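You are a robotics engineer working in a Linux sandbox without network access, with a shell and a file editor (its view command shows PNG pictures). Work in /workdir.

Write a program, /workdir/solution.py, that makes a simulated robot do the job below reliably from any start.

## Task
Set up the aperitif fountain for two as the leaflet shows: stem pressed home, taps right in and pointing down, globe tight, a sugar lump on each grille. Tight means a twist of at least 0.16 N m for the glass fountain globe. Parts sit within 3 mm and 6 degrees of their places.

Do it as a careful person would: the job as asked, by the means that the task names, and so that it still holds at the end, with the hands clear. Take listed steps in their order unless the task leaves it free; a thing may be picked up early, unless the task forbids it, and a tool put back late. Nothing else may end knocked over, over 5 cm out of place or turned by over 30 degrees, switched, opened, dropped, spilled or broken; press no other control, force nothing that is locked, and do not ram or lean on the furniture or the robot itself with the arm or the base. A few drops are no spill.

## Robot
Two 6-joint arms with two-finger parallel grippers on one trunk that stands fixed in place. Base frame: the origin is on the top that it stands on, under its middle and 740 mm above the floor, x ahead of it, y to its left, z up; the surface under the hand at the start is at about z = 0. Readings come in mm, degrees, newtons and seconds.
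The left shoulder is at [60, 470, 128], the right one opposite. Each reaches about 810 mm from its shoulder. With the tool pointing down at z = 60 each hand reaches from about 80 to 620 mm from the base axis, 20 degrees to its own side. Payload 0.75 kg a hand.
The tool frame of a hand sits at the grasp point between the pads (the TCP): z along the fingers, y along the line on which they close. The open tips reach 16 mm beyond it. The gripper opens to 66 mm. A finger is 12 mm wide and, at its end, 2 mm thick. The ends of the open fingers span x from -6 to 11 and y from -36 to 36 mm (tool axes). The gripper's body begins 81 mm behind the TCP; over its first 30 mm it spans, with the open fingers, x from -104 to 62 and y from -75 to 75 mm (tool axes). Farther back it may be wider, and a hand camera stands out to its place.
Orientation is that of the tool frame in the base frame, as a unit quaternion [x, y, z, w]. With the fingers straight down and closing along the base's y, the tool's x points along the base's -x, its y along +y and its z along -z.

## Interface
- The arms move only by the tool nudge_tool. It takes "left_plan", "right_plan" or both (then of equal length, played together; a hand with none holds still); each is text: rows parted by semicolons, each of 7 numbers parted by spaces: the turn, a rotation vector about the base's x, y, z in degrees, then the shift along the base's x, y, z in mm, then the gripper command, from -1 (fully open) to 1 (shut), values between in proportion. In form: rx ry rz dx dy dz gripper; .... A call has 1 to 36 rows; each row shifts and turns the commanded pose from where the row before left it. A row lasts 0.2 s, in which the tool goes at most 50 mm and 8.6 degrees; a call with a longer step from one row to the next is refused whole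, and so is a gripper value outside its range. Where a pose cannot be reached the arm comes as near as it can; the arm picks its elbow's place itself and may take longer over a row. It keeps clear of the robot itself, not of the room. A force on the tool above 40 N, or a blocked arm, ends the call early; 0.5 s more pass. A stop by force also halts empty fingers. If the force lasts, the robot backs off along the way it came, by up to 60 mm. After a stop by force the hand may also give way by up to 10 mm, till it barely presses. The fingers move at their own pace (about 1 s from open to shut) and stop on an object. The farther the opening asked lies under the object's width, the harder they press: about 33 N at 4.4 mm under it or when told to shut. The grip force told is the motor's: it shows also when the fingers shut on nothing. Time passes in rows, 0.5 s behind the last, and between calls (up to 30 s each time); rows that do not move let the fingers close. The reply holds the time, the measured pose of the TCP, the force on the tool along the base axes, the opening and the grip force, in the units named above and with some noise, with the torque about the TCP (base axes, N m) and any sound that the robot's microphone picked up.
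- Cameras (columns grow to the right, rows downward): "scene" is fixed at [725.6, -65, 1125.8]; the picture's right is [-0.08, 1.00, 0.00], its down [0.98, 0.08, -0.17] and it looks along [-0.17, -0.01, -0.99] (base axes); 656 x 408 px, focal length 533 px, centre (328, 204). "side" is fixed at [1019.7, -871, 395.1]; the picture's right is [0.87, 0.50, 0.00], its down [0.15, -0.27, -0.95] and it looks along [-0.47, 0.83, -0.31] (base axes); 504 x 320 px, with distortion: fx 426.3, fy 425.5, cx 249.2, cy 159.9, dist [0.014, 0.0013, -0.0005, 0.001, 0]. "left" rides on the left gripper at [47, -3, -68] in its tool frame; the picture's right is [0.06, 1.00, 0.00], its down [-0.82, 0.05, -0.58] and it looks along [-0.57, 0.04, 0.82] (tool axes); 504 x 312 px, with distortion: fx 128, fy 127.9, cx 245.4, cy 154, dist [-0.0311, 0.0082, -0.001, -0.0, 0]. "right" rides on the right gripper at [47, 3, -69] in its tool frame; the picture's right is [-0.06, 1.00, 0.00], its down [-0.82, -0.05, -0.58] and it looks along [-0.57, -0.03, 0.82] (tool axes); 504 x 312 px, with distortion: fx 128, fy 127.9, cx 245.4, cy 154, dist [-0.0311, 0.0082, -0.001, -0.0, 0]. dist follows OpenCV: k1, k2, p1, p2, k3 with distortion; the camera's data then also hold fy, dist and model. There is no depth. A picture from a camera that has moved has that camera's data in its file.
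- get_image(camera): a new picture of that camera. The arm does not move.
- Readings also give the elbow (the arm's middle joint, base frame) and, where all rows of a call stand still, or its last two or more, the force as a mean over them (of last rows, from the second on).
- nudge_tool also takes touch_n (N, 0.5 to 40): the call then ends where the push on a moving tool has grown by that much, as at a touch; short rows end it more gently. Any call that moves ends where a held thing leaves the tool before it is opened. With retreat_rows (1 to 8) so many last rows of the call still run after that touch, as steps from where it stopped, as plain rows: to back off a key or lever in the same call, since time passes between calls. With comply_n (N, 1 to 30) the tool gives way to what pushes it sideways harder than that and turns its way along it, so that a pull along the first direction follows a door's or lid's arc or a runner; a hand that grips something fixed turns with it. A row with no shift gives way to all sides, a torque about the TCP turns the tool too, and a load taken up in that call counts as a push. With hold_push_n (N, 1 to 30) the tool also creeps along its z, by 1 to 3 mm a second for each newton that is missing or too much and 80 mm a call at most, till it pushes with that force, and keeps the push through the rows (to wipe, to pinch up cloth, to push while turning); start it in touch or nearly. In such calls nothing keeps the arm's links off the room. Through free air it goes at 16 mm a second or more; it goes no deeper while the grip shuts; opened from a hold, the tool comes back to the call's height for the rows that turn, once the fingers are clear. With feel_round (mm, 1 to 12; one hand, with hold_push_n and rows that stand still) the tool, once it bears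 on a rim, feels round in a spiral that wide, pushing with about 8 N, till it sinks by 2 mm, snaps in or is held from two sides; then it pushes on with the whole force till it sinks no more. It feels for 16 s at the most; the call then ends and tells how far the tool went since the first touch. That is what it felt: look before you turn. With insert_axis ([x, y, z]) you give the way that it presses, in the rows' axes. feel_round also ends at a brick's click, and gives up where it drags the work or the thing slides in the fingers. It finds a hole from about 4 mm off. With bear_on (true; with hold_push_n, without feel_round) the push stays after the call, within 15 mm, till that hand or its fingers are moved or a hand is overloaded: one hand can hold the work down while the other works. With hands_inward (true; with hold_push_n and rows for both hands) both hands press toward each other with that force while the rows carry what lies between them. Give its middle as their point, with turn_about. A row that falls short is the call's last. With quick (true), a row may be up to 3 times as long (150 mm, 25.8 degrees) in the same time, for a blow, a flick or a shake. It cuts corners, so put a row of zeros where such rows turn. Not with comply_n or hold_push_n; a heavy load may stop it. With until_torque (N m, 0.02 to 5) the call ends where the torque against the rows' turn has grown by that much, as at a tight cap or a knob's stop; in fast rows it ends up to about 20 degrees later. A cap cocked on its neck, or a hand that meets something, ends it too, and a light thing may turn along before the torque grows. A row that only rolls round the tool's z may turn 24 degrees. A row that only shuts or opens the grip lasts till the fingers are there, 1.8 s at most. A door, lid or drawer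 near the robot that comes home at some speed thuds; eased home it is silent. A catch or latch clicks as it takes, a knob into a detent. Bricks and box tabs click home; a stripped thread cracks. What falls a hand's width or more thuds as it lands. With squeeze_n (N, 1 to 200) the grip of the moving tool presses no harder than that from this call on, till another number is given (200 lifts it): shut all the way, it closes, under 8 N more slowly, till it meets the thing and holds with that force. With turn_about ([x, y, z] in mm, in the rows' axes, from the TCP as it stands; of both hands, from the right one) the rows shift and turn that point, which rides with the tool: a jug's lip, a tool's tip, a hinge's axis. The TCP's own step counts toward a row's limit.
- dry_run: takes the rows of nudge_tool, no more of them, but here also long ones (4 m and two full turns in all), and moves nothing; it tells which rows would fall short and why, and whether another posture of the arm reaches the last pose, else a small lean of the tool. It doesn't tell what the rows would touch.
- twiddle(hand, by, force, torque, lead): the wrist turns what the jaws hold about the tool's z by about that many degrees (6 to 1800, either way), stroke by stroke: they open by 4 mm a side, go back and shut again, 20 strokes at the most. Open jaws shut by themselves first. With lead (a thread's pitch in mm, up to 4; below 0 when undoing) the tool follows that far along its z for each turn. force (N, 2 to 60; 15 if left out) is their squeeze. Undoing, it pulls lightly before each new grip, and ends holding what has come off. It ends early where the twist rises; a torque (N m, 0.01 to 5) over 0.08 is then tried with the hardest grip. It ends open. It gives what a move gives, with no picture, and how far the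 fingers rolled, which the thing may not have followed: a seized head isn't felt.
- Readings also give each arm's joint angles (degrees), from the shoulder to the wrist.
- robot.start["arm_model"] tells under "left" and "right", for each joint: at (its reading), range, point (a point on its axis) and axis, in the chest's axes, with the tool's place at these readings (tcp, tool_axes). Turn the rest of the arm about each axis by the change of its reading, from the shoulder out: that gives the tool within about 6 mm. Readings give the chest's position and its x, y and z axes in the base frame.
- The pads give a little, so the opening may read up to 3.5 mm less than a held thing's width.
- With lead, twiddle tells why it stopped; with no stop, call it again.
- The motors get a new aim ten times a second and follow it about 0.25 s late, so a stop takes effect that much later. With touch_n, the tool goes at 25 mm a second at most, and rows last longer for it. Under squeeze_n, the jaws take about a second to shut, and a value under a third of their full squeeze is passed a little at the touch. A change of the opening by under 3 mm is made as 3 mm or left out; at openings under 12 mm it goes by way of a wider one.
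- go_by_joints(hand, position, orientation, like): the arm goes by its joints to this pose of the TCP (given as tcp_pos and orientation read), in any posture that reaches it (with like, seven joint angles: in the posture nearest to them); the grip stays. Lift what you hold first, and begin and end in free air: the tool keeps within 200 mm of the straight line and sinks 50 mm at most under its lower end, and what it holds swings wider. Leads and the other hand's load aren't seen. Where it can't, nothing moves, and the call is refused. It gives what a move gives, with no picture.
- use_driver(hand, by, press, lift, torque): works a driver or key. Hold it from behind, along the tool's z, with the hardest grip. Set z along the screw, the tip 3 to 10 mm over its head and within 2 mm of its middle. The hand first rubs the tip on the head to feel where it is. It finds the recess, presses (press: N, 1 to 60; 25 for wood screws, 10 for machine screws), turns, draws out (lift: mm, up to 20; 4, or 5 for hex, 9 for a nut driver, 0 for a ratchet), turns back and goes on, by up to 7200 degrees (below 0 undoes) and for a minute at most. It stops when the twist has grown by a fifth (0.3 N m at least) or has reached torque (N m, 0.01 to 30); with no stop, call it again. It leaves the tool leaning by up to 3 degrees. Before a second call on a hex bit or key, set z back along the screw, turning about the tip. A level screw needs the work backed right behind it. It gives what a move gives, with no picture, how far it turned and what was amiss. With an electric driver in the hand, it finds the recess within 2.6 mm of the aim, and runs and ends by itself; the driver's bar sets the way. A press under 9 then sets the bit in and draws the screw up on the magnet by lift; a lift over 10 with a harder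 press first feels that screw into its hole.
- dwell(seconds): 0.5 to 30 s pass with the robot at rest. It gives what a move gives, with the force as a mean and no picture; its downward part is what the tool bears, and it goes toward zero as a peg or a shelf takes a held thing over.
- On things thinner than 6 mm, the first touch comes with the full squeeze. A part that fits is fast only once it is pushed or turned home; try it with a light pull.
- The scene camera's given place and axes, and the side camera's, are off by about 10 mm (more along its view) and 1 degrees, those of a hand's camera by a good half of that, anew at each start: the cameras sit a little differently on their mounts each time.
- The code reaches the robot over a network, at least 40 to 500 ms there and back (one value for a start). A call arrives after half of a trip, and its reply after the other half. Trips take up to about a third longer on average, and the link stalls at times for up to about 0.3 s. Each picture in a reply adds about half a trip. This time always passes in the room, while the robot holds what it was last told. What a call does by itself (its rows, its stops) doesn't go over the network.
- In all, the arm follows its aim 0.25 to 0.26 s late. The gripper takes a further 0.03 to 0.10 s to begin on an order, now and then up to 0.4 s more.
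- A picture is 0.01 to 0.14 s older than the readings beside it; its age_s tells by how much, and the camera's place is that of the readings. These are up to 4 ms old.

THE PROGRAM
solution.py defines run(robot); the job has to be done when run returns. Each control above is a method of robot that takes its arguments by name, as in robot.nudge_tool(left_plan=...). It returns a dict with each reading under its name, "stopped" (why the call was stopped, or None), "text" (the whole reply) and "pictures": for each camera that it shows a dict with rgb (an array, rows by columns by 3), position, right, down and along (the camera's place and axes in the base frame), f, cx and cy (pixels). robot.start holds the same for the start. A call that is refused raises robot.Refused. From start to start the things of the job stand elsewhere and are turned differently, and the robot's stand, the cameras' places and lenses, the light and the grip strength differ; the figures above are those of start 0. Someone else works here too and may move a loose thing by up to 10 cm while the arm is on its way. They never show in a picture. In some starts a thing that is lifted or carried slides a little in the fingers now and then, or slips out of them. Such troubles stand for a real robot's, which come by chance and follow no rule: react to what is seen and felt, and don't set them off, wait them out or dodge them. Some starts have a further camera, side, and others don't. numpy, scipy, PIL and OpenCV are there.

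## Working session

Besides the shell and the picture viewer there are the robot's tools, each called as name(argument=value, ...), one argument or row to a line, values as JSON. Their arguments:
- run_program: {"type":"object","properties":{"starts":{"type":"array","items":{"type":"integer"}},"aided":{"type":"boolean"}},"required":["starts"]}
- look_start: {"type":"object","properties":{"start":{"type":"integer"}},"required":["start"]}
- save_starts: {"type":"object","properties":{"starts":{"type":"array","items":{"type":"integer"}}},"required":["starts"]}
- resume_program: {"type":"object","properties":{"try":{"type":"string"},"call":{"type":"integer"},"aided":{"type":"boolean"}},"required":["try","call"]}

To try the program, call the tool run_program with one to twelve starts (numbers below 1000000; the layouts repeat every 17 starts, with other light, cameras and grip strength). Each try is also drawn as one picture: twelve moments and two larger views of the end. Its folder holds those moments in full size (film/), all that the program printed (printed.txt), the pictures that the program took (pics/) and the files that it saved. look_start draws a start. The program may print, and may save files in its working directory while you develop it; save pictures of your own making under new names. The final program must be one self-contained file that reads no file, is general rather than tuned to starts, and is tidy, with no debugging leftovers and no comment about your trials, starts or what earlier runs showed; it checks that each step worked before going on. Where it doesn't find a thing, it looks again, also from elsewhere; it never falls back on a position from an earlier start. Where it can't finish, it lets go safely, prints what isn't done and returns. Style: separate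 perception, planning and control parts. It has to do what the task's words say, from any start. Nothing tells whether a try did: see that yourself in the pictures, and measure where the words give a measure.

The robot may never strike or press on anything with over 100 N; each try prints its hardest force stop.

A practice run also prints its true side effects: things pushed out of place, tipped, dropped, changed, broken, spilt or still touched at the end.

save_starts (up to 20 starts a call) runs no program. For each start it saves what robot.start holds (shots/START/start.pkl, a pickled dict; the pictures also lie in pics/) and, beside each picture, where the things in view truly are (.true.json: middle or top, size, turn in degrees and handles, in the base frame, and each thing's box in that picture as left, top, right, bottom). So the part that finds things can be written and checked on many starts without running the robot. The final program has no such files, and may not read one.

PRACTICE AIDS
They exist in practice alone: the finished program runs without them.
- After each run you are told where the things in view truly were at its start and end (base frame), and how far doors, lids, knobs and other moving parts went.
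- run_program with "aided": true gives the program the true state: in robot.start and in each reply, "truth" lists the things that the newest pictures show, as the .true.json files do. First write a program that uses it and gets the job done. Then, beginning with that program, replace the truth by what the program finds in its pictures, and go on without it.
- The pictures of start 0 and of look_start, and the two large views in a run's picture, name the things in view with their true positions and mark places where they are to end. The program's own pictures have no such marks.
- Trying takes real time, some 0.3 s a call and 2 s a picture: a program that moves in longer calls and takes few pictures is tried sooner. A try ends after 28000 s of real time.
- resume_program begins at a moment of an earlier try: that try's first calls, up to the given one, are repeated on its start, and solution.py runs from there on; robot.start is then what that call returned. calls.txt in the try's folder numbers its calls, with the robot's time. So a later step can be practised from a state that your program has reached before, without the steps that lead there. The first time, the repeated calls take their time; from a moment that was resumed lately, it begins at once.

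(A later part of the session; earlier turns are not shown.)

```bash
cd /workdir; ps aux | grep python | head; cat v/pr1.txt | tail -60; echo ------; cat v/pr2.txt | tail -60; wc -l src/*
```

```text
agent     9647  0.0  0.0   4320  2624 ?        S    01:01   0:00 grep python
0 1 pl(463,-35,-42)* stem:DETOUR(2.9) ste:l1.6 gla:r0.0 gla:l0.0 gri:r0.6 gri:l0.6 lum:r2.6 lum:l5.1 tap:r0.4 tap:l0.4 key:l1.1 key:r2.0 glo:r0.0 sweep 84/108 42s
0 -1 pl(463,-35,-42)* ste:l4.2 gla:r0.0 gla:l0.0 gri:r0.6 gri:l0.6 lum:l1.9 lum:r2.6 tap:r0.4 tap:l0.4 key:l1.1 key:r2.0 glo:r0.0 sweep 84/108 21s
2 1 pl(493,-4,-99)* ste:l0.3 gla:r0.0 gla:l0.0 gri:l0.0 gri:r0.6 lum:l1.1 lum:r1.5 tap:l0.0 tap:r0.7 key:l0.4 key:r1.3 glo:r0.0 sweep 90/72 42s
2 -1 pl(493,-4,-99)* ste:l0.7 gla:r0.0 gla:l0.0 gri:l0.0 gri:r0.6 lum:l1.1 lum:r1.5 tap:l0.0 tap:r0.7 key:l0.4 key:r1.3 glo:r0.0 sweep 90/72 24s
4 1 pl(471,13,50)* ste:l0.7 gla:l0.0 gla:r0.0 gri:r0.6 gri:l0.6 lum:r1.6 lum:l2.2 tap:r0.1 tap:l0.5 key:r1.2 key:l2.4 glo:r0.1 sweep 90/96 17s
4 -1 pl(471,13,50)* ste:l1.3 gla:l0.0 gla:r0.0 gri:r0.6 gri:l0.6 lum:r1.6 lum:l2.2 tap:r0.1 tap:l0.5 key:r1.2 key:l2.4 glo:r0.0 sweep 90/96 18s
6 1 pl(446,57,21)* ste:l0.2 gla:l0.0 gla:r0.0 gri:r0.6 gri:l0.6 lum:r1.9 lum:l3.2 tap:r0.2 tap:l1.4 key:l0.4 key:r0.4 glo:r0.0 sweep 120/78 23s
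6 -1 pl(446,57,21)* ste:l0.7 gla:r0.0 gla:l0.1 gri:r0.6 gri:l0.6 lum:r1.9 lum:l3.2 tap:r0.2 tap:l1.4 key:l0.4 key:r0.4 glo:r0.0 sweep 120/78 20s
8 1 pl(458,67,31)* ste:l0.8 gla:l0.0 gla:r0.0 gri:l0.4 gri:r0.6 lum:l2.0 lum:r2.2 tap:r0.1 tap:l1.2 key:l0.5 key:r1.1 glo:r0.2 sweep 114/66 20s
8 -1 pl(458,67,31)* ste:l0.1 gla:l0.0 gla:r0.0 gri:r0.6 gri:l1.8 lum:r2.2 lum:l2.9 tap:r0.1 tap:l1.2 key:l0.5 key:r1.1 glo:r0.2 sweep 114/66 15s
------
1 1 pl(451,-61,152)* ste:l0.4 gla:r0.0 gla:l0.1 gri:r0.5 gri:l0.6 lum:r1.8 lum:l2.0 tap:l0.6 tap:r1.6 key:r0.4 key:l1.1 glo:r0.0 sweep 72/120 15s
1 -1 pl(451,-61,152)* ste:l0.6 gla:r0.0 gla:l0.1 gri:r0.5 gri:l0.6 lum:r1.8 lum:l2.0 tap:l0.6 tap:r1.6 key:r0.4 key:l1.1 glo:r0.0 sweep 72/120 17s
3 1 pl(427,56,18)* ste:l1.0 gla:l0.0 gla:r0.0 gri:r0.1 gri:l0.7 lum:r1.6 lum:l2.8 tap:r0.1 tap:l0.1 key:r1.5 key:l1.7 glo:r0.0 sweep 120/84 20s
3 -1 pl(427,56,18)* ste:l0.2 gla:l0.0 gla:r0.0 gri:r0.1 gri:l0.6 lum:r1.6 lum:l3.8 tap:r0.1 tap:l0.1 key:r1.5 key:l1.6 glo:r0.0 sweep 120/84 23s
5 1 pl(414,104,31)* ste:l1.4 gla:l0.0 gla:r0.0 gri:r0.6 gri:l2.4 lum:r1.5 lump:DETOUR(3.1) lum:l2.0 tap:r0.0 tap:l0.3 key:l0.6 key:r1.1 glo:r0.0 sweep 120/66 73s
5 -1 pl(414,104,31)* ste:l3.3 gla:l0.0 gla:r0.0 gri:l0.3 gri:r0.6 lum:r1.5 lump:DETOUR(3.1) lum:l2.0 tap:r0.0 tap:l0.3 key:l0.6 key:r1.1 glo:r0.0 sweep 120/66 68s
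7 1 pl(409,93,106)* stem:DETOUR(1.1) ste:l0.1 gla:l0.0 gla:r1.0 gri:r0.6 gri:l1.3 lum:l1.4 lum:r1.7 tap:l0.0 tap:r1.8 key:l0.4 key:r2.1 glo:r0.0 sweep 120/72 62s
7 -1 pl(409,93,106)* stem:DETOUR(0.4) ste:l0.1 gla:l0.0 gla:r0.0 gri:r0.6 gri:l2.5 lum:l1.4 lum:r1.7 tap:l0.0 tap:r1.8 key:l0.4 key:r2.1 glo:r0.0 sweep 120/72 43s
9 1 pl(459,3,-55)* ste:l1.0 gla:r0.0 gla:l0.0 gri:r0.6 gri:l0.6 lum:l1.5 lum:r3.4 tap:l0.0 tap:r0.2 key:r0.6 key:l1.1 glo:r0.0 sweep 84/90 13s
9 -1 pl(459,3,-55)* ste:l1.8 gla:r0.0 gla:l0.0 gri:r0.6 gri:l0.6 lum:l1.5 lum:r3.4 tap:l0.0 tap:r0.2 key:r0.6 key:l1.1 glo:r0.0 sweep 84/90 13s
11 1 pl(482,26,-128)* ste:l0.6 gla:r0.0 glass:DETOUR(0.4) gla:l0.0 gri:r0.6 gri:l0.6 lum:r1.6 lum:l3.0 tap:r0.1 tap:l1.3 key:l0.5 key:r1.2 glo:r0.0 sweep 78/78 22s
11 -1 pl(482,26,-128)* ste:l0.8 gla:r0.0 gla:l0.1 gri:r0.6 gri:l0.6 lum:r1.6 lum:l3.0 tap:r0.1 tap:l1.3 key:l0.5 key:r1.2 glo:r0.1 sweep 78/78 17s
   132 src/01_geometry.py
    69 src/02_arm.py
   161 src/03_shape.py
   106 src/04_parts.py
   173 src/04_parts2.py
   260 src/05_picture.py
   219 src/06_belief.py
    99 src/07_search.py
    42 src/07_search2.py
   188 src/08_room.py
   126 src/09_space.py
   229 src/10_grasp.py
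   215 src/11_hand.py
   578 src/12_job.py
   129 src/kin0.py
  2726 total
```

```bash
cd /workdir; cat build.sh; cat exp/common.py
```

```text
#!/bin/bash
# ./build.sh [dev files...] -> solution.py
cd /workdir; cat $(ls src/[0-9][0-9]_*.py | LC_ALL=C sort) "$@" > solution.py; python3 -m py_compile solution.py && wc -l solution.py

import pickle,time,traceback,os,io
np.set_printoptions(precision=2,suppress=True,linewidth=200)
def things_of(e): return e['truth'] if isinstance(e['truth'],list) else e['truth']['things']
KINDS={k.name:k for k in (PLINTH,LEAFLET,STEM,GLASS,GRILLE,LUMP,TAP,KEY,GLOBE,*BOARDS)}
BY_WORD=dict(stem=STEM,glass=GLASS,grille=GRILLE,lump=LUMP,tap=TAP,key=KEY,globe=GLOBE)
OUT=[]
def say(*a):
    s=' '.join(('%.2f'%x if isinstance(x,(float,np.floating)) else str(x)) for x in a)
    open('trace.txt','a').write(s+'\n')
class Spy:
    """dev wrapper: counts and logs calls"""
    def __init__(s,robot): s.r=robot; s.start=robot.start; s.Refused=robot.Refused; s.n=0; s.log=[]; s.truth=None
    def __getattr__(s,name):
        def call(**k):
            r=getattr(s.r,name)(**k); s.n+=1
            if 'truth' in r and name=='get_image': s.truth=things_of(r)
            s.log.append((s.n,name,k,{a:b for a,b in r.items() if a not in('pictures',)}))
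            if name!='get_image':
                extra=[l for l in r['text'].split('\n') if not l.startswith(('left_','right_','t:','chest'))]
                extra=[l for l in extra if l.strip()]
                extra=[l for l in extra if 'joints allow' not in l]
                if extra or r.get('stopped'): say('  #',s.n,extra)
            return r
        return call
class Pk(pickle.Pickler):
    def persistent_id(s,o):
        if isinstance(o,Spy): return 'robot'
        if isinstance(o,Kind) and o.name in KINDS: return 'k'+o.name
        if isinstance(o,Shape):
            for k in KINDS.values():
                if o is k.shape: return 's'+k.name
        if isinstance(o,type) and o.__name__ in globals() and globals()[o.__name__] is o and o.__module__==Kind.__module__: return 'c'+o.__name__
    def reducer_override(s,o):
        if type(o).__module__==Kind.__module__ and not isinstance(o,type) and hasattr(o,'__dict__') and not callable(o):
            return object.__new__,(type(o),),{k:v for k,v in o.__dict__.items() if k not in('prepare','place_plinth','tints','standout','colours','greenery','hues')}
        return NotImplemented
def unpk(f,robot):
    class U(pickle.Unpickler):
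        def persistent_load(s,i):
            return robot if i=='robot' else KINDS[i[1:]] if i[0]=='k' else KINDS[i[1:]].shape if i[0]=='s' else globals()[i[1:]]
    return U(open(f,'rb') if isinstance(f,str) else f).load()
def checkpoint(w,tag,*more):
    os.makedirs('ck',exist_ok=True); Pk(open('ck/%04d_%s.pkl'%(w.robot.n,tag),'wb')).dump((w.robot.n,w,*more)); say('== checkpoint',w.robot.n,tag)
def overlay(room,P,n):
    os.makedirs('ov',exist_ok=True); k=2.4
    im=cv2.resize(np.clip(P.rgb[...,::-1],0,255).astype(np.uint8),None,fx=k,fy=k,interpolation=cv2.INTER_CUBIC)
    P.pose=room.cameras[P.camera].pose()
    for b in room.bodies:
        if b.known and b.kind is not LEAFLET:
            for p in Edges(P,b.shape,b.pose(),room.blockers(P.camera,b),spacing=3).pixels:
                cv2.circle(im,(int(((p[0]+.5)*k-.5)*16),int(((p[1]+.5)*k-.5)*16)),14,(0,255,0) if b.seen() else (0,0,255) if b.match else (255,0,255),-1,cv2.LINE_AA,4)
    cv2.imwrite('ov/%04d_%s.jpg'%(n,P.camera),im,[1,80])
def snapshot(w,P):
    import zlib
    os.makedirs('st',exist_ok=True); f=io.BytesIO(); Q=copy.copy(P); Q.rgb=P.rgb.astype(np.uint8)
    Pk(f).dump((w.room,Q,w.robot.truth)); open('st/%04d_%s.z'%(w.robot.n,P.camera),'wb').write(zlib.compress(f.getvalue(),1))
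def unsnap(fn):
    import zlib
    room,P,truth=unpk(io.BytesIO(zlib.decompress(open(fn,'rb').read())),None); P.matches={}; P.rgb=P.rgb.astype(np.float32)
    return room,P,truth
def look(w,camera,bodies=None):
    t=time.time(); P=w.photograph(camera); snapshot(w,P); w.room.see(P,bodies)
    say('  look',w.robot.n,camera,' '.join('%s:%.2f'%(b.kind.name.split()[-1],b.match) for b in w.room.bodies if b.match is not None and b.known),'(%.1fs)'%(time.time()-t))
    overlay(w.room,P,w.robot.n); return P
Scout.look=look
def traced(cls,name,fn):
    f=getattr(cls,name)
    def g(*a,**k):
        r=f(*a,**k)
        try: fn(r,*a,**k)
        except Exception as e: say('LOGERR',name,repr(e))
        return r
    setattr(cls,name,g)
def state(h):
    r=h.reply; s=h.side
    return 'F',np.array(r[s+'_contact_force']),'T',np.array(r[s+'_ft_torque']),'gap',h.tool.gap,'sur',h.command-h.linkage.joints-h.leads(h.linkage.joints).mean(0)
traced(Hand,'glide',lambda r,h,goal,*a,**k:say('    glide',h.robot.n,h.side[0],'miss',difference(h.tool.pose(),goal).round(1),'push',float(norm(h.push)),*state(h)))
traced(Hand,'settle',lambda r,h,goal,*a,**k:say('    settle',h.robot.n,h.side[0],'%.1f'%r,difference(h.tool.pose(),goal).round(1)))
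traced(Hand,'travel',lambda r,h,goal,*a,**k:say('    travel',h.robot.n,h.side[0],'q',h.linkage.joints.round(0),'miss',difference(h.tool.pose(),goal).round(1) if goal.ndim>1 else ''))
traced(Hand,'set_jaws',lambda r,h,*a,**k:say('    jaws',h.robot.n,a,'gap',h.tool.gap,'grip',h.reply[h.side+'_gripper_force']))
def true_of(w,part):
    c=[t for t in w.robot.truth or [] if 'size' in t and not t['name'].startswith('board') and t['name'].split()[-1]==part.kind.name.split()[-1]]
    if not c: return 'no truth'
    t=min(c,key=lambda t:norm(t['centre']-part.middle())); return t['centre'],t['yaw'],t['tilt'],'est',part.middle(),float(heading(part.pose()[:3,0])),float(angle_between(part.pose()[:3,2],Z))
def rel(part,seat): return difference(inverse(seat.pose())@part.pose()@shift(FITS[part.kind].tip),shift(FITS[part.kind].tip))
def nm(k): return k.name.split()[-1]
def before(cls,name,fn):
    f=getattr(cls,name)
    def g(*a,**k):
        fn(*a,**k); return f(*a,**k)
    setattr(cls,name,g)
def timed(name):
    f=globals()[name]
    def g(*a,**k):
        t=time.process_time(); r=f(*a,**k); t=time.process_time()-t
        if t>4: say('    slow',name,'%.0fs'%t)
        return r
    globals()[name]=g
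for _n in ('plan_seating','plan_detour','plan_plinth','plan_view','plan_stroke','fit_lying','fit_held','plan_laying_down'): timed(_n)
before(Job,'advance',lambda w:checkpoint(w,'next'))
before(Job,'recover',lambda w:checkpoint(w,'recover'))
traced(Scout,'survey',lambda r,w:[say('survey',b.kind.name,b.known,*true_of(w,b)) for b in w.room.bodies if b.kind not in BOARDS])
traced(Scout,'fit',lambda r,w,part,views,**k:say('  fit',w.robot.n,nm(part.kind),r,part.match,*true_of(w,part)))
traced(Job,'choose',lambda r,w,seats:say('choose',nm(r[0].kind),r[2].side,'cost',r[2].cost,'width',r[2].width,*(['tilt',float(angle_between((r[2].goal@r[2].grip)[:3,2],-Z)),'xup',float((r[2].goal@r[2].grip)[2,0])] if r[2].side else [])))
before(Worker,'drag',lambda w,tr:say('drag',tr.side,tr.cost,difference(tr.goal,w.plinth.pose())[[0,1,5]]))
traced(Worker,'drag',lambda r,w,tr:say('dragged',difference(tr.goal,w.plinth.pose())[[0,1,5]],*true_of(w,w.plinth)))
traced(Worker,'lift',lambda r,w,part,tr:say('lifted',w.robot.n,nm(part.kind),difference(inverse(part.local),tr.grip).round(1),part.match,*true_of(w,part)))
traced(Worker,'measure',lambda r,w,hand,part:say('  measured',w.robot.n,*true_of(w,part)))
traced(Hand,'press',lambda r,h,*a,**k:say('  pressed',h.robot.n,'left',r,'push',float(norm(h.push)),h.heard))
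traced(Worker,'insert',lambda r,w,hand,part,seat:say('inside',w.robot.n,rel(part,seat)))
traced(Worker,'press_home',lambda r,w,hand,part,seat:say('home',w.robot.n,rel(part,seat),r))
traced(Worker,'put_down',lambda r,w,hand,part,*a:say('put down',w.robot.n,*true_of(w,part)))
traced(Job,'confirm',lambda r,w,seat,*a:say('CONFIRM',w.robot.n,nm(seat.kind),seat.done,*([rel(seat.part,seat).round(1),*true_of(w,seat.part)[:3],'plinth',*true_of(w,w.plinth)[:2]] if seat.part else [])))
traced(Worker,'stroke',lambda r,w,hand,seat,*a:say('stroke',w.robot.n,r[0],'h',float(seat.height(w.room.of_kind(GLOBE)[0])),*true_of(w,w.room.of_kind(GLOBE)[0])[:2],*true_of(w,w.plinth)[:2]))
traced(Job,'review',lambda r,w:say('REVIEW',w.robot.n,*['%s%s'%(nm(s.kind),rel(s.part,s).round(1)) for s in w.seats if s.part]))
_print=print
SAID=[]
def print(*a):
    say('!!!!',*a); _print(*a); SAID.append(a)
    if SAID[-3:]==[a]*3 or len(SAID)>7: raise RuntimeError('dev stop')
def run(robot):
    spy=Spy(robot); t=time.time()
    try:
        if robot.start['t']>0:
            spy.n,w=unpk(open('/workdir/exp/resume.txt').read().split()[0],spy); w.room.read(robot.start)
            w.__dict__.setdefault('drags',9); w.__dict__.setdefault('reviewed',False)
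            for st in w.seats: st.__dict__.setdefault('unscrewed',FITS[st.kind].thread)
            if 'recover' in open('/workdir/exp/resume.txt').read(): w.recover()
        else: w=Job(spy)
        main(w)
        say('END',[nm(s.kind) for s in w.seats if not s.done],'calls',spy.n,'real %.0f cpu %.0f'%(time.time()-t,time.process_time()))
    except Exception as e:
        say(traceback.format_exc())
        if "dev stop" not in str(e): _print(traceback.format_exc()[-250:])
    pickle.dump(spy.log,open('log.pkl','wb'))
def main(w): w.run()
```

```bash
cd /workdir; cat src/12_job.py
```

```text
class Scout:
    """Brings the cameras to where they show what has to be known."""

    PARTS = (GRILLE, GRILLE, STEM, GLOBE, TAP, TAP, GLASS, GLASS, LUMP, LUMP, KEY, KEY)     # the plainest first
    GUESSED = [3, 3, 4, 8, 8, 8]

    def __init__(self, robot):
        self.robot = robot
        self.room = Room(robot.start)
        self.hands = {}
        self.hands.update((side, Hand(robot, self.room, side, self.hands)) for side in SIDES)
        self.plinth, self.parts, self.seats = None, [], []

    def photograph(self, camera):
        data = self.robot.get_image(camera=camera)["pictures"][camera]
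        self.room.read_camera(camera, data)
        return Picture(camera, data)

    def look(self, camera, bodies=None):
        picture = self.photograph(camera)
        self.room.see(picture, bodies)
        return picture

    def park(self, *sides):
        for hand in (self.hands[side] for side in sides):
            if np.abs(hand.linkage.joints - Hand.PARKED).max() > 10:
                hand.travel(Hand.PARKED + hand.linkage.offsets)

    def view(self, side, point, reach, earlier=(), **options):
        """Brings a hand's camera to see a point; gives its line of sight."""
        posture, line = plan_view(self.room, side, point, reach, earlier, **options)
        if posture is None:
            raise Trouble(f"the {side} camera finds no place to look from")
        self.hands[side].travel(posture)
        return line

    def outlooks(self):
        """Pictures of the whole table: from the fixed camera, then from above one area after the other."""
        self.park(*SIDES)
        yield self.look("scene")
        for x, y in itertools.product((560, 370), (330, -330, 110, -110)):
            side = SIDES[int(y < 0)]
            self.park(OTHER[side])
            self.view(side, np.array([x, y, 0.0]), 230)
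            yield self.look(side)

    def loose(self, kind=None):
        """The parts that are not in a seat."""
        seated = [seat.part for seat in self.seats]
        return [part for part in self.parts if part not in seated and kind in (None, part.kind)]

    def survey(self):
        """Moves the arms out of the view, and finds all that lies on the table."""
        room = self.room
        for hand in self.hands.values():
            hand.command_directly(Hand.PARKED)
        for side in SIDES:
            if not any(room.calibrate_mount(self.photograph(side)) for _ in range(3)):
                raise Trouble(f"the {side} camera does not show its fingers")
        picture = self.photograph("scene")
        finder = Finder(room, picture)
        room.front = finder.table_front()
        for kind, pose in finder.flat_things(BOARDS, 2):
            room.add(kind, pose, ROUGHLY_FLAT)
        self.plinth = room.add(PLINTH, np.eye(4), ROUGHLY_FLAT)
        self.find_plinth(itertools.chain([picture], self.outlooks()))
        for side in SIDES:
            self.look(side)
        finder = Finder(room, picture)
        leaflet = finder.leaflet()
        if leaflet is not None:
            room.add(LEAFLET, leaflet, np.zeros(6))
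        room.clutter = finder.clutter()
        self.parts = [room.add(kind, np.eye(4), np.zeros(6)) for kind in self.PARTS]
        self.guess_parts(picture)

    def find_plinth(self, pictures):
        """Finds the plinth in one of some pictures: anywhere while it is bare, else near where it was."""
        plinth, former, laden = self.plinth, self.plinth.pose(), any(seat.part for seat in self.seats)
        for picture in pictures:
            plinth.known = False
            finder = Finder(self.room, picture)
            for pose in [finder.moved(plinth)] if laden else [pose for _, pose in finder.flat_things([PLINTH], 1)]:
                plinth.reset(None, pose, [6, 6, *ROUGHLY_FLAT[2:]] if laden else ROUGHLY_FLAT)
                plinth.known = True
                self.room.see(picture)
                if picture.matches[plinth] > 0.45 and picture.inside(picture.project(apply(plinth.pose(), plinth.shape.hull))).mean() > 0.8:
                    return
                plinth.reset(None, former, ROUGHLY_FLAT)
            plinth.known = laden
        raise Trouble("the plinth is nowhere to be seen")

    def guess_parts(self, picture, first=None, shunned=()):
        """Assigns the parts that have not been seen from close by to what a picture shows."""
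        unsure = sorted((part for part in self.loose() if not part.inspected), key=lambda part: part is not first)
        for part in unsure:
            part.known = False
        finder = Finder(self.room, picture)
        for part in unsure:
            pose = finder.part(part.kind, shunned if part is first else ())
            if pose is not None:
                self.room.lay(part, pose, self.GUESSED)

    def fit(self, part, views, tumbled=False):
        """Fits a part that lies about where it is believed to be; tells whether it is there."""
        part.known = False
        views = [(picture, [b for b in blockers if b[0] is not part.shape]) for picture, blockers in views]
        pose, match, _ = fit_lying(part.kind, self.room.under(part.middle()), views, 12, tumbled)
        part.known, part.inspected = True, match > part.kind.least_match and tinge(part.kind, pose, views) > 0.4
        if part.inspected:
            self.room.lay(part, pose, [1.5] * 3 + [3] * 3)
            self.room.see(views[-1][0], [part])
        return part.inspected

    def inspect(self, part):
        """Looks at a part from close by and from two sides; gives the pictures."""
        room, side, size = self.room, SIDES[int(part.middle()[1] < 0)], part.shape.radius
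        landmark, lines, taken = room.landmark(part.middle()), [Z] * part.shape.glassy, []
        self.park(OTHER[side])
        part.known = False
        room.suspect.append((Balls(room.under(part.middle())[None], np.array([min(2 * size, 110)])), np.eye(4)))
        for _ in range(2):
            lines.append(self.view(side, part.middle(), 80 + 1.1 * size, lines, but=part))
            picture = self.look(side)
            taken.append((picture, inverse(landmark.pose()) @ picture.pose, room.blockers(side)))
        for picture, pose, _ in taken:
            picture.pose = landmark.pose() @ pose
        views = [(picture, blockers) for picture, _, blockers in taken]
        if self.fit(part, views, tumbled=True):
            for other in self.loose():
                if other.known and not other.inspected and norm(other.middle() - part.middle()) < 40 + size + other.shape.radius:
                    self.fit(other, views)
                    other.inspected = False
        return taken[0][0]

    def locate(self, part):
        """Makes sure of where a loose part is, and seeks it all over the table if it is not where it was."""
        outlooks, shunned = self.outlooks(), []
        for _ in range(16):
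            if part.known:
                close_up, spot = self.inspect(part), part.middle()
                if part.inspected:
                    return self.room.suspect.clear()
                shunned.append(spot)
                part.known = False
                pose = Finder(self.room, close_up).part(part.kind, shunned[:-1], spot) if len(shunned) % 2 else None
            else:
                picture = next(outlooks, None)
                if picture is None:
                    break
                if picture.camera == "scene":
                    self.guess_parts(picture, part, shunned)
                pose = None if part.known else Finder(self.room, picture).part(part.kind, shunned)
            if pose is not None:
                self.room.lay(part, pose, self.GUESSED)
        raise Trouble(f"a {part.kind.name} is nowhere to be seen")


class Worker(Scout):
    """Takes, carries and fits single things."""

    PECKS = [np.zeros(3), np.zeros(3), *circle(1.2, 5)[[0, 2, 4, 1, 3]], *circle(2.4, 8)[[0, 3, 6, 1, 4, 7, 2, 5]]]

    def grasp(self, part, transfer):
        """Shuts a hand on a part."""
        hand = self.hands[transfer.side]

        def behind(back):
            return part.pose() @ transfer.alike @ transfer.grip @ shift(-back * Z)

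        def make_sure():
            part.loosen([0.7] * 3 + [0.5] * 3, shift(part.middle()))
            self.look(hand.side)
            return part.seen()

        self.park(OTHER[hand.side])
        hand.opening = opening_for(transfer.width)
        hand.travel(behind(BACK_OFF))
        if not make_sure():
            raise Trouble(f"the {part.kind.name} is not where it was")
        hand.glide(behind(18))
        if make_sure():
            hand.settle(behind(18), 1.3, transfer.middle, np.diag([1, 1, 0.3]) @ inverse(behind(0))[:3, :3])
            hand.glide(behind(0), 6)
            if hand.settle(behind(0), 1.5, transfer.middle, tries=3) < 3.5:
                hand.set_jaws(0, FITS[part.kind].squeeze)
                if abs(hand.tool.gap + 1 - transfer.width) < 3.5:
                    return hand
        hand.set_jaws(opening_for(transfer.width))
        hand.back_off()
        raise Trouble(f"the fingers did not get hold of the {part.kind.name} as planned")

    def take(self, part, transfer):
        """Shuts a hand on a part, which the pads line up and which then goes with them."""
        hand = self.grasp(part, transfer)
        pinch, planned = hand.tool.pose() @ shift(transfer.middle), transfer.grip @ shift(transfer.middle)
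        pose = slid(pinch @ inverse(planned), part.pose() @ transfer.alike, pinch)
        part.reset(hand.tool, pose, [1, 0.4, 1, 1.5, 2.5, 1.5], pinch)
        hand.pinch, hand.match = transfer.middle, 0.0
        return hand

    def lift(self, part, transfer):
        hand = self.take(part, transfer)
        hand.weight = FITS[part.kind].weight
        hand.glide(shift(transfer.lift) @ hand.tool.pose(), 14, free=False)
        self.check_hold(hand, part)
        return hand

    def check_hold(self, hand, part, across=False):
        """Sees how a part lies in the fingers, where it may have slid; gives the pictures.

        How far it is from the hand's own camera is best told by the other hand's, which looks across.
        """
        if hand.tool.gap < 3:
            raise Trouble(f"the {part.kind.name} slipped out of the fingers")
        pinch = hand.tool.pose() @ shift(hand.pinch)
        part.loosen([1, 0.1, 1, 0.5, 2, 0.5], pinch)
        pictures = [self.look(hand.side)]
        if across:
            line = part.middle() - place(pictures[0].pose)
            part.loosen([0, 0, 50 / part.shape.radius, 0, 0, 0], frame(place(pinch), line, pinch[:3, 1]))
            pictures.append(self.look(OTHER[hand.side]))
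        if not all(picture.shows(part) for picture in pictures) or pictures[0].matches[part] < hand.match - 0.12:
            self.refit_held(hand, part, pictures)
        hand.match = pictures[0].matches[part] if pictures[0].shows(part) else hand.match
        return pictures

    def refit_held(self, hand, part, pictures):
        """Seeks a part all over the pads, and takes the new fit if it is clearly the better one."""
        pinch = hand.tool.pose() @ shift(hand.pinch)
        for picture in pictures:
            picture.pose = self.room.cameras[picture.camera].pose()
        views = [(picture, self.room.blockers(picture.camera, part)) for picture in pictures]
        pose, match, merit = fit_held(part, pinch, views)
        if match > part.kind.least_match and merit > polish(part.kind, part.pose(), views, STILL)[2] + 0.06:
            part.reset(hand.tool, slid(part.pose(), pose, pinch), [1.5, 0.5, 1.5, 1.5, 3, 1.5], pinch)
            for picture in pictures:
                self.room.see(picture, [part])

    def let_go(self, hand, part, host):
        hand.weight = 0
        hand.relax()
        part.reset(host, part.pose(), [1] * 3 + [2] * 3, shift(part.middle()))
        hand.set_jaws(opening_for(hand.tool.gap + 1, False))
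        hand.back_off()

    def put_down(self, hand, part, goal=None):
        """Lays a held part down: in a pose, or else on any free spot."""
        if goal is None:
            goal, alike = plan_laying_down(self.room, hand.side, part)
            if goal is None:
                raise Trouble(f"there is no room for the {part.kind.name}")
            part.reset(hand.tool, part.pose() @ alike, [1] * 6, shift(part.middle()))
        hand.travel(shift(25 * Z) @ goal @ inverse(part.local), 30)
        self.check_hold(hand, part)
        hand.glide(shift(7 * Z) @ goal @ inverse(part.local), 6)
        hand.press(shift(-6 * Z) @ goal @ inverse(part.local), Z, hand.pinch, 1.5)
        self.let_go(hand, part, self.room.landmark(part.middle()))
        part.inspected = False

    def line_up(self, hand, part, seat, height, aside=0, tolerance=0.7):
        fit = FITS[part.kind]
        weights = (np.eye(3) - 0.75 * np.outer(fit.way, fit.way)) @ inverse(seat.pose())[:3, :3]
        hand.settle(seat.holding(part, height, aside), tolerance, apply(part.local, fit.tip), weights, 5)

    def watch(self, hand, part, seat, lines):
        """Brings the other hand's camera to see the mouth of a seat across some earlier lines of sight."""
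        fit = FITS[part.kind]
        mouth = apply(seat.pose(), fit.tip + fit.way * (fit.depth + 8))
        own = mouth - place(self.room.cameras[hand.side].pose())
        lines.append(self.view(OTHER[hand.side], mouth, 115, [seat.way(), (lines or [own])[-1]], keep_off=22, but=part))

    def measure(self, hand, part):
        """Sees a held part and the plinth with both hands' cameras."""
        pictures = self.check_hold(hand, part, across=True)
        for body in (part, self.plinth):
            if not any(picture.shows(body) for picture in pictures):
                raise Trouble(f"the {body.kind.name} is not where it should be")

    def insert(self, hand, part, seat):
        """Tries places round the likeliest one till a part goes into its seat; tells whether it snapped in."""
        fit, lines = FITS[part.kind], []
        hand.travel(seat.holding(part, fit.depth + HOVER), 30)
        self.check_hold(hand, part)
        hand.glide(seat.holding(part, fit.depth + 11))
        for count, peck in enumerate(apply(frame(np.zeros(3), fit.way, Y), self.PECKS)):
            if count % 4 == 0:
                self.watch(hand, part, seat, lines)
            if count == 0:
                self.measure(hand, part)
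                self.line_up(hand, part, seat, fit.depth + 5, tolerance=1.2)
            self.measure(hand, part)
            self.line_up(hand, part, seat, fit.depth + 3, peck)
            hand.press(seat.holding(part, fit.inside - 1.5, peck), seat.way(), apply(part.local, fit.tip), fit.probe, lead=2)
            if seat.height(part) < fit.inside:
                snapped = self.press_home(hand, part, seat)
                if snapped or seat.height(part) < fit.thread + 4:
                    return snapped
            hand.relax()
            hand.glide(seat.holding(part, fit.depth + 5), 4, free=False)
            self.jolted(seat)
        raise Trouble(f"the {part.kind.name} does not go in")

    def jolted(self, seat):
        """Allows for what a touch may have done to the plinth and to a tap in its socket."""
        self.plinth.loosen([0.5, 0.5, 0, 0, 0, 0.3])
        if seat.host.kind is TAP:
            seat.host.loosen([0.3] * 3 + [0.7] * 3, seat.host.pose())

    def press_home(self, hand, part, seat):
        """Pushes a part to the end of its seat; tells whether it snapped in."""
        fit = FITS[part.kind]
        hand.press(seat.holding(part, -5, seat.aside(part)), seat.way(), apply(part.local, fit.tip), fit.force, lead=3)
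        self.jolted(seat)
        return bool(hand.heard)

    def drag(self, transfer):
        """Slides the plinth over the table by its socket, in which it may turn a little."""
        hand, plinth, force = self.take(self.plinth, transfer), self.plinth, 7
        hand.push_point = hand.pinch
        for _ in range(12):
            before, rest = plinth.pose(), difference(transfer.goal, plinth.pose()) * [1, 1, 0, 0, 0, 1]
            size = max(norm(rest[:2]), 2 * abs(rest[5]))
            if size < 7:
                break
            step = rest * min(1, 25 / size)
            hand.push = force * rest[:3] / size
            hand.glide(nudged(before, step) @ inverse(plinth.local), 8, free=False)
            plinth.loosen([1, 1, 1, 1, 1, 3], plinth.pose() @ shift(32 * Z))
            self.look(hand.side)
            force += 3 * (distance(plinth.pose(), before)[0] < 0.6 * norm(step[:2]))
        hand.relax()
        hand.set_jaws(opening_for(transfer.width))
        plinth.reset(None, frame(place(plinth.pose()) * [1, 1, 0], Z, plinth.pose()[:3, 0]), [4, 4, 0.3, 0.1, 0.1, 4])
        self.look(hand.side)
        hand.back_off()
        self.look(hand.side)

    def stroke(self, hand, seat, start, sweep, limits=None):
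        """Turns a hand clockwise about a seat, till the twist passes the limit of a piece of the way.

        Gives the twists that were read, and the postures that lead back.
        """
        axis = seat.pose()
        arc = hand.postures(turn_about(place(axis), axis[:3, 2], -np.arange(0, sweep + 1, 3.0)) @ start)
        twists = []
        for first in range(1, len(arc) - 2, 3):
            hand.follow(arc[first:first + 3], 18, free=False)
            twists.append(hand.reply[hand.side + "_ft_torque"][2])
            if limits is not None and len(twists) > 1 and np.all(twists[-2:] > limits[len(twists) - 2:len(twists)]):
                break
        hand.relax()
        return np.array(twists), arc[3 * len(twists)::-1]

    def screw(self, globe, seat):
        """Turns the globe down its stud, stroke by stroke, till it resists with more than the twist asked for."""
        poses, _, _, costs = grips(GLOBE)
        at = seat.pose() @ shift(3 * Z)
        plans = {side: plan_stroke(Space(self.room, side, [globe], alone=True), at, poses, costs) for side in SIDES}
        side = max(SIDES, key=lambda side: plans[side][1])
        hand, (grip, sweep) = self.hands[side], plans[side]
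        if sweep < 27:
            raise Trouble("no hand can turn the globe")
        self.park(OTHER[side])
        hand.opening = Tool.OPEN
        hand.travel(at @ grip @ shift(-BACK_OFF * Z))
        self.view(OTHER[side], apply(at, 10 * Z), 170, [Z], keep_off=70, but=globe)
        free, turned, tight = [], 0, False
        while not tight and turned < 2200:
            self.plinth.loosen([1, 1, 0, 0, 0, 1])
            globe.loosen([0.2, 0.2, 1, 0.2, 0.2, 0])
            for camera in SIDES:
                self.look(camera)
            start = seat.pose() @ shift(Z * seat.height(globe)) @ grip
            hand.glide(start, 25)
            hand.settle(start, 1.5)
            if free:
                hand.set_jaws(0, 13 + max(0, turned - 1250) / 40)
            limits = np.quantile(free, 0.3, 0) + TIGHT if free else None
            twists, way_back = self.stroke(hand, seat, start, sweep, limits)
            hand.set_jaws(Tool.OPEN)
            hand.follow(way_back, 30)
            turned += 9 * len(twists) * bool(free)
            tight = bool(free) and np.all(twists[-2:] > limits[len(twists) - 2:len(twists)]) and seat.height(globe) < 2
            if len(twists) == sweep // 9:
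                free.append(twists)
        hand.back_off()
        if not tight:
            raise Trouble("the globe does not get tight")


class Job(Worker):
    """Does the steps of the leaflet in their order, checks each, and mends what goes wrong."""

    MOST_TROUBLES, MOST_MENDINGS, MOST_DRAGS = 16, 4, 4

    def __init__(self, robot):
        super().__init__(robot)
        self.plinth_placed = self.reviewed = False
        self.drags = 0

    def prepare(self):
        self.survey()
        for kind, host, places in STEPS:
            self.seats += [Seat(kind, body, local, FITS[kind].thread) for body in self.room.of_kind(host) for local in places]

    def place_plinth(self):
        self.drags += 1
        transfer = plan_plinth(self.room, self.plinth) if self.drags <= self.MOST_DRAGS else None
        if transfer:
            self.drag(transfer)
        self.plinth_placed = not transfer

    def choose(self, seats):
        """The part that is to go next toward one of the open seats of a step, that seat, and the transfer."""
        parts = self.loose(seats[0].kind)
        for part in parts:
            if not part.inspected:
                self.locate(part)
        return plan_pairing(self.room, parts, seats)

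    def fill(self, part, seat, transfer):
        """Takes a part to a seat, or lays it down where that is easier next time."""
        part.inspected = False
        if not transfer.side:
            raise Trouble(f"no hand can take the {part.kind.name} to its place")
        if transfer.detour:
            return self.put_down(self.lift(part, transfer), part, transfer.goal)
        hand = self.lift(part, transfer)
        seat.part = None
        cost, _, alike = plan_leaving(self.room, hand.side, part, seat.pose()[None], approach(seat))
        if cost > transfer.cost + 5:
            return self.put_down(hand, part)
        sweep = 0
        if part.kind is GLOBE:
            grip, sweep = plan_stroke(Space(self.room, hand.side, alone=True), seat.pose(), inverse(part.local)[None], np.zeros(1))
            alike = inverse(grip @ part.local) if sweep else alike
        part.reset(hand.tool, part.pose() @ alike, [1, 0.4, 1, 1, 2, 1], hand.tool.pose() @ shift(hand.pinch))
        snapped = self.insert(hand, part, seat)
        if sweep > 8:
            hand.push = -2 * Z
            self.stroke(hand, seat, hand.tool.pose(), min(sweep, 45))
        self.let_go(hand, part, seat.host)
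        seat.part, part.inspected = part, True
        self.confirm(seat, snapped)

    def confirm(self, seat, snapped=False):
        """Checks from several sides how a part sits; the seat is done if it sits as it should."""
        part, fit, lines = seat.part, FITS[seat.kind], []
        lengthwise, tilt, spin = (0.3, 0.3, 0.3) if snapped else (2.5 if fit.force > 5 or fit.thread else 0.4, 1, 2.5)
        sigma = np.where([*fit.way, *fit.way], [lengthwise] * 3 + [spin] * 3, [fit.play] * 3 + [tilt] * 3)
        part.reset(seat.host, seat.pose() @ shift(fit.way * seat.unscrewed), sigma, seat.pose())
        sightings, seat.done = 0, False
        for count, side in enumerate(SIDES * 2):
            if count > 1:
                lines.append(self.view(side, part.middle(), 100 + part.shape.radius, [Z, *lines], keep_off=22, but=part))
            sightings += self.look(side).shows(part)
            if sightings > 1 and seat.holds(part):
                break
        if not sightings:
            seat.part, part.known, part.inspected = None, False, False
        seat.done = bool(sightings) and seat.holds(part) and not seat.unscrewed

    def review(self):
        """Looks over the fountain from both sides, and checks again each part that does not show in its place."""
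        seats, pictures, lines = [seat for seat in self.seats if seat.done], [], [Z]
        for seat in seats:
            seat.part.loosen([1.2, 0, 0, 0, 0, 0] if seat.kind is TAP else np.array([1, 1, 0.3, 1, 1, 2]) * FITS[seat.kind].play, seat.pose())
        for side in SIDES:
            self.park(OTHER[side])
            lines.append(self.view(side, apply(self.plinth.pose(), 130 * Z), 170, lines, keep_off=30))
            pictures.append(self.look(side))
        for seat in reversed(seats):
            if not (any(picture.shows(seat.part) for picture in pictures) and seat.holds(seat.part)):
                if not any(other.part and other.rests_on(seat) for other in self.seats):
                    self.confirm(seat)
        self.reviewed = True

    def mend(self, seat):
        """Goes on with a part that is in its seat but not home."""
        part, fit = seat.part, FITS[seat.kind]
        if seat.unscrewed and seat.holds(part):
            self.screw(part, seat)
            seat.unscrewed, seat.done = 0, True
            return
        seat.mendings += 1
        if seat.mendings > self.MOST_MENDINGS:
            raise Trouble(f"the {part.kind.name} does not sit right")
        within = seat.height(part) < fit.inside and fit.force > 5 and norm(seat.aside(part)) < 3
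        way = seat.way() * (3 if within else fit.depth + 9)
        transfer = plan_either(self.room, part, part.pose(), seat.pose()[None], way, way)
        if not transfer.side:
            raise Trouble(f"no hand can get at the {part.kind.name}")
        if not within:
            return self.fill(part, seat, transfer)
        hand = self.take(part, transfer)
        snapped = self.press_home(hand, part, seat)
        self.let_go(hand, part, seat.host)
        self.confirm(seat, snapped)

    def empty(self, hand):
        """Lays down what a hand holds, or notes where it may have fallen."""
        hand.relax()
        part = self.room.held_by(hand.side)
        if part and hand.tool.gap < 3:
            self.room.lay(part, shift(self.room.under(part.middle())) @ lying_poses(part.kind, 360)[0], self.GUESSED)
            hand.weight, self.reviewed = 0, False
        elif part is self.plinth:
            self.let_go(hand, part, None)
        elif part:
            self.park(OTHER[hand.side])
            seat = min((seat for seat in self.seats if seat.kind is part.kind), key=lambda seat: norm(seat.offset(part)))
            if norm(seat.offset(part)) < norm(approach(seat)):
                hand.glide(shift(approach(seat) - seat.way() * seat.height(part)) @ hand.tool.pose(), 6, free=False)
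            self.put_down(hand, part)

    def recover(self):
        """Empties the hands, takes them out of the way, and sees whether the plinth is where it was."""
        for hand in self.hands.values():
            self.empty(hand)
        self.park(*SIDES)
        self.plinth.loosen([3, 3, 0, 0, 0, 1.5])
        if self.look("scene").matches[self.plinth] < 0.5:
            self.find_plinth(self.outlooks())

    def advance(self):
        """Does the next thing that is to be done; tells whether there was any."""
        undone = [seat for seat in self.seats if not seat.done]
        seats = [seat for seat in undone if seat.kind is undone[0].kind]
        begun = [seat for seat in seats if seat.part]
        if not self.plinth_placed:
            self.place_plinth()
        elif not self.reviewed and not begun and all(seat.kind is GLOBE for seat in seats):
            self.review()
        elif seats:
            self.reviewed = self.reviewed and seats[0].kind is GLOBE and not begun
            self.mend(begun[0]) if begun else self.fill(*self.choose(seats))
        else:
            return False
        return True

    def withdraw(self):
        """Leaves with empty hands: what cannot be laid on a free spot is lowered where it is."""
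        for hand in self.hands.values():
            with contextlib.suppress(Trouble):
                self.empty(hand)
            part = self.room.held_by(hand.side)
            with contextlib.suppress(Trouble):
                if part:
                    hand.press(shift(-Z * apply(part.pose(), part.shape.hull)[:, 2].min()) @ hand.tool.pose(), Z, hand.pinch, 1.5, lead=8)
                    self.let_go(hand, part, None)
        for side in SIDES:
            with contextlib.suppress(Trouble):
                self.park(side)

    def run(self):
        troubled = False
        for _ in range(self.MOST_TROUBLES):
            try:
                if not self.seats:
                    self.prepare()
                elif troubled:
                    self.recover()
                while self.advance():
                    pass
                break
            except Trouble as trouble:
                print(f"Trouble: {trouble}.")
                troubled = True
        self.withdraw()
        undone = [seat.kind.name for seat in self.seats if not seat.done] if self.seats else ["everything"]
        print("Not done: " + ", ".join(undone) + "." if undone else "The fountain is set up.")


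def run(robot):
    Job(robot).run()
```

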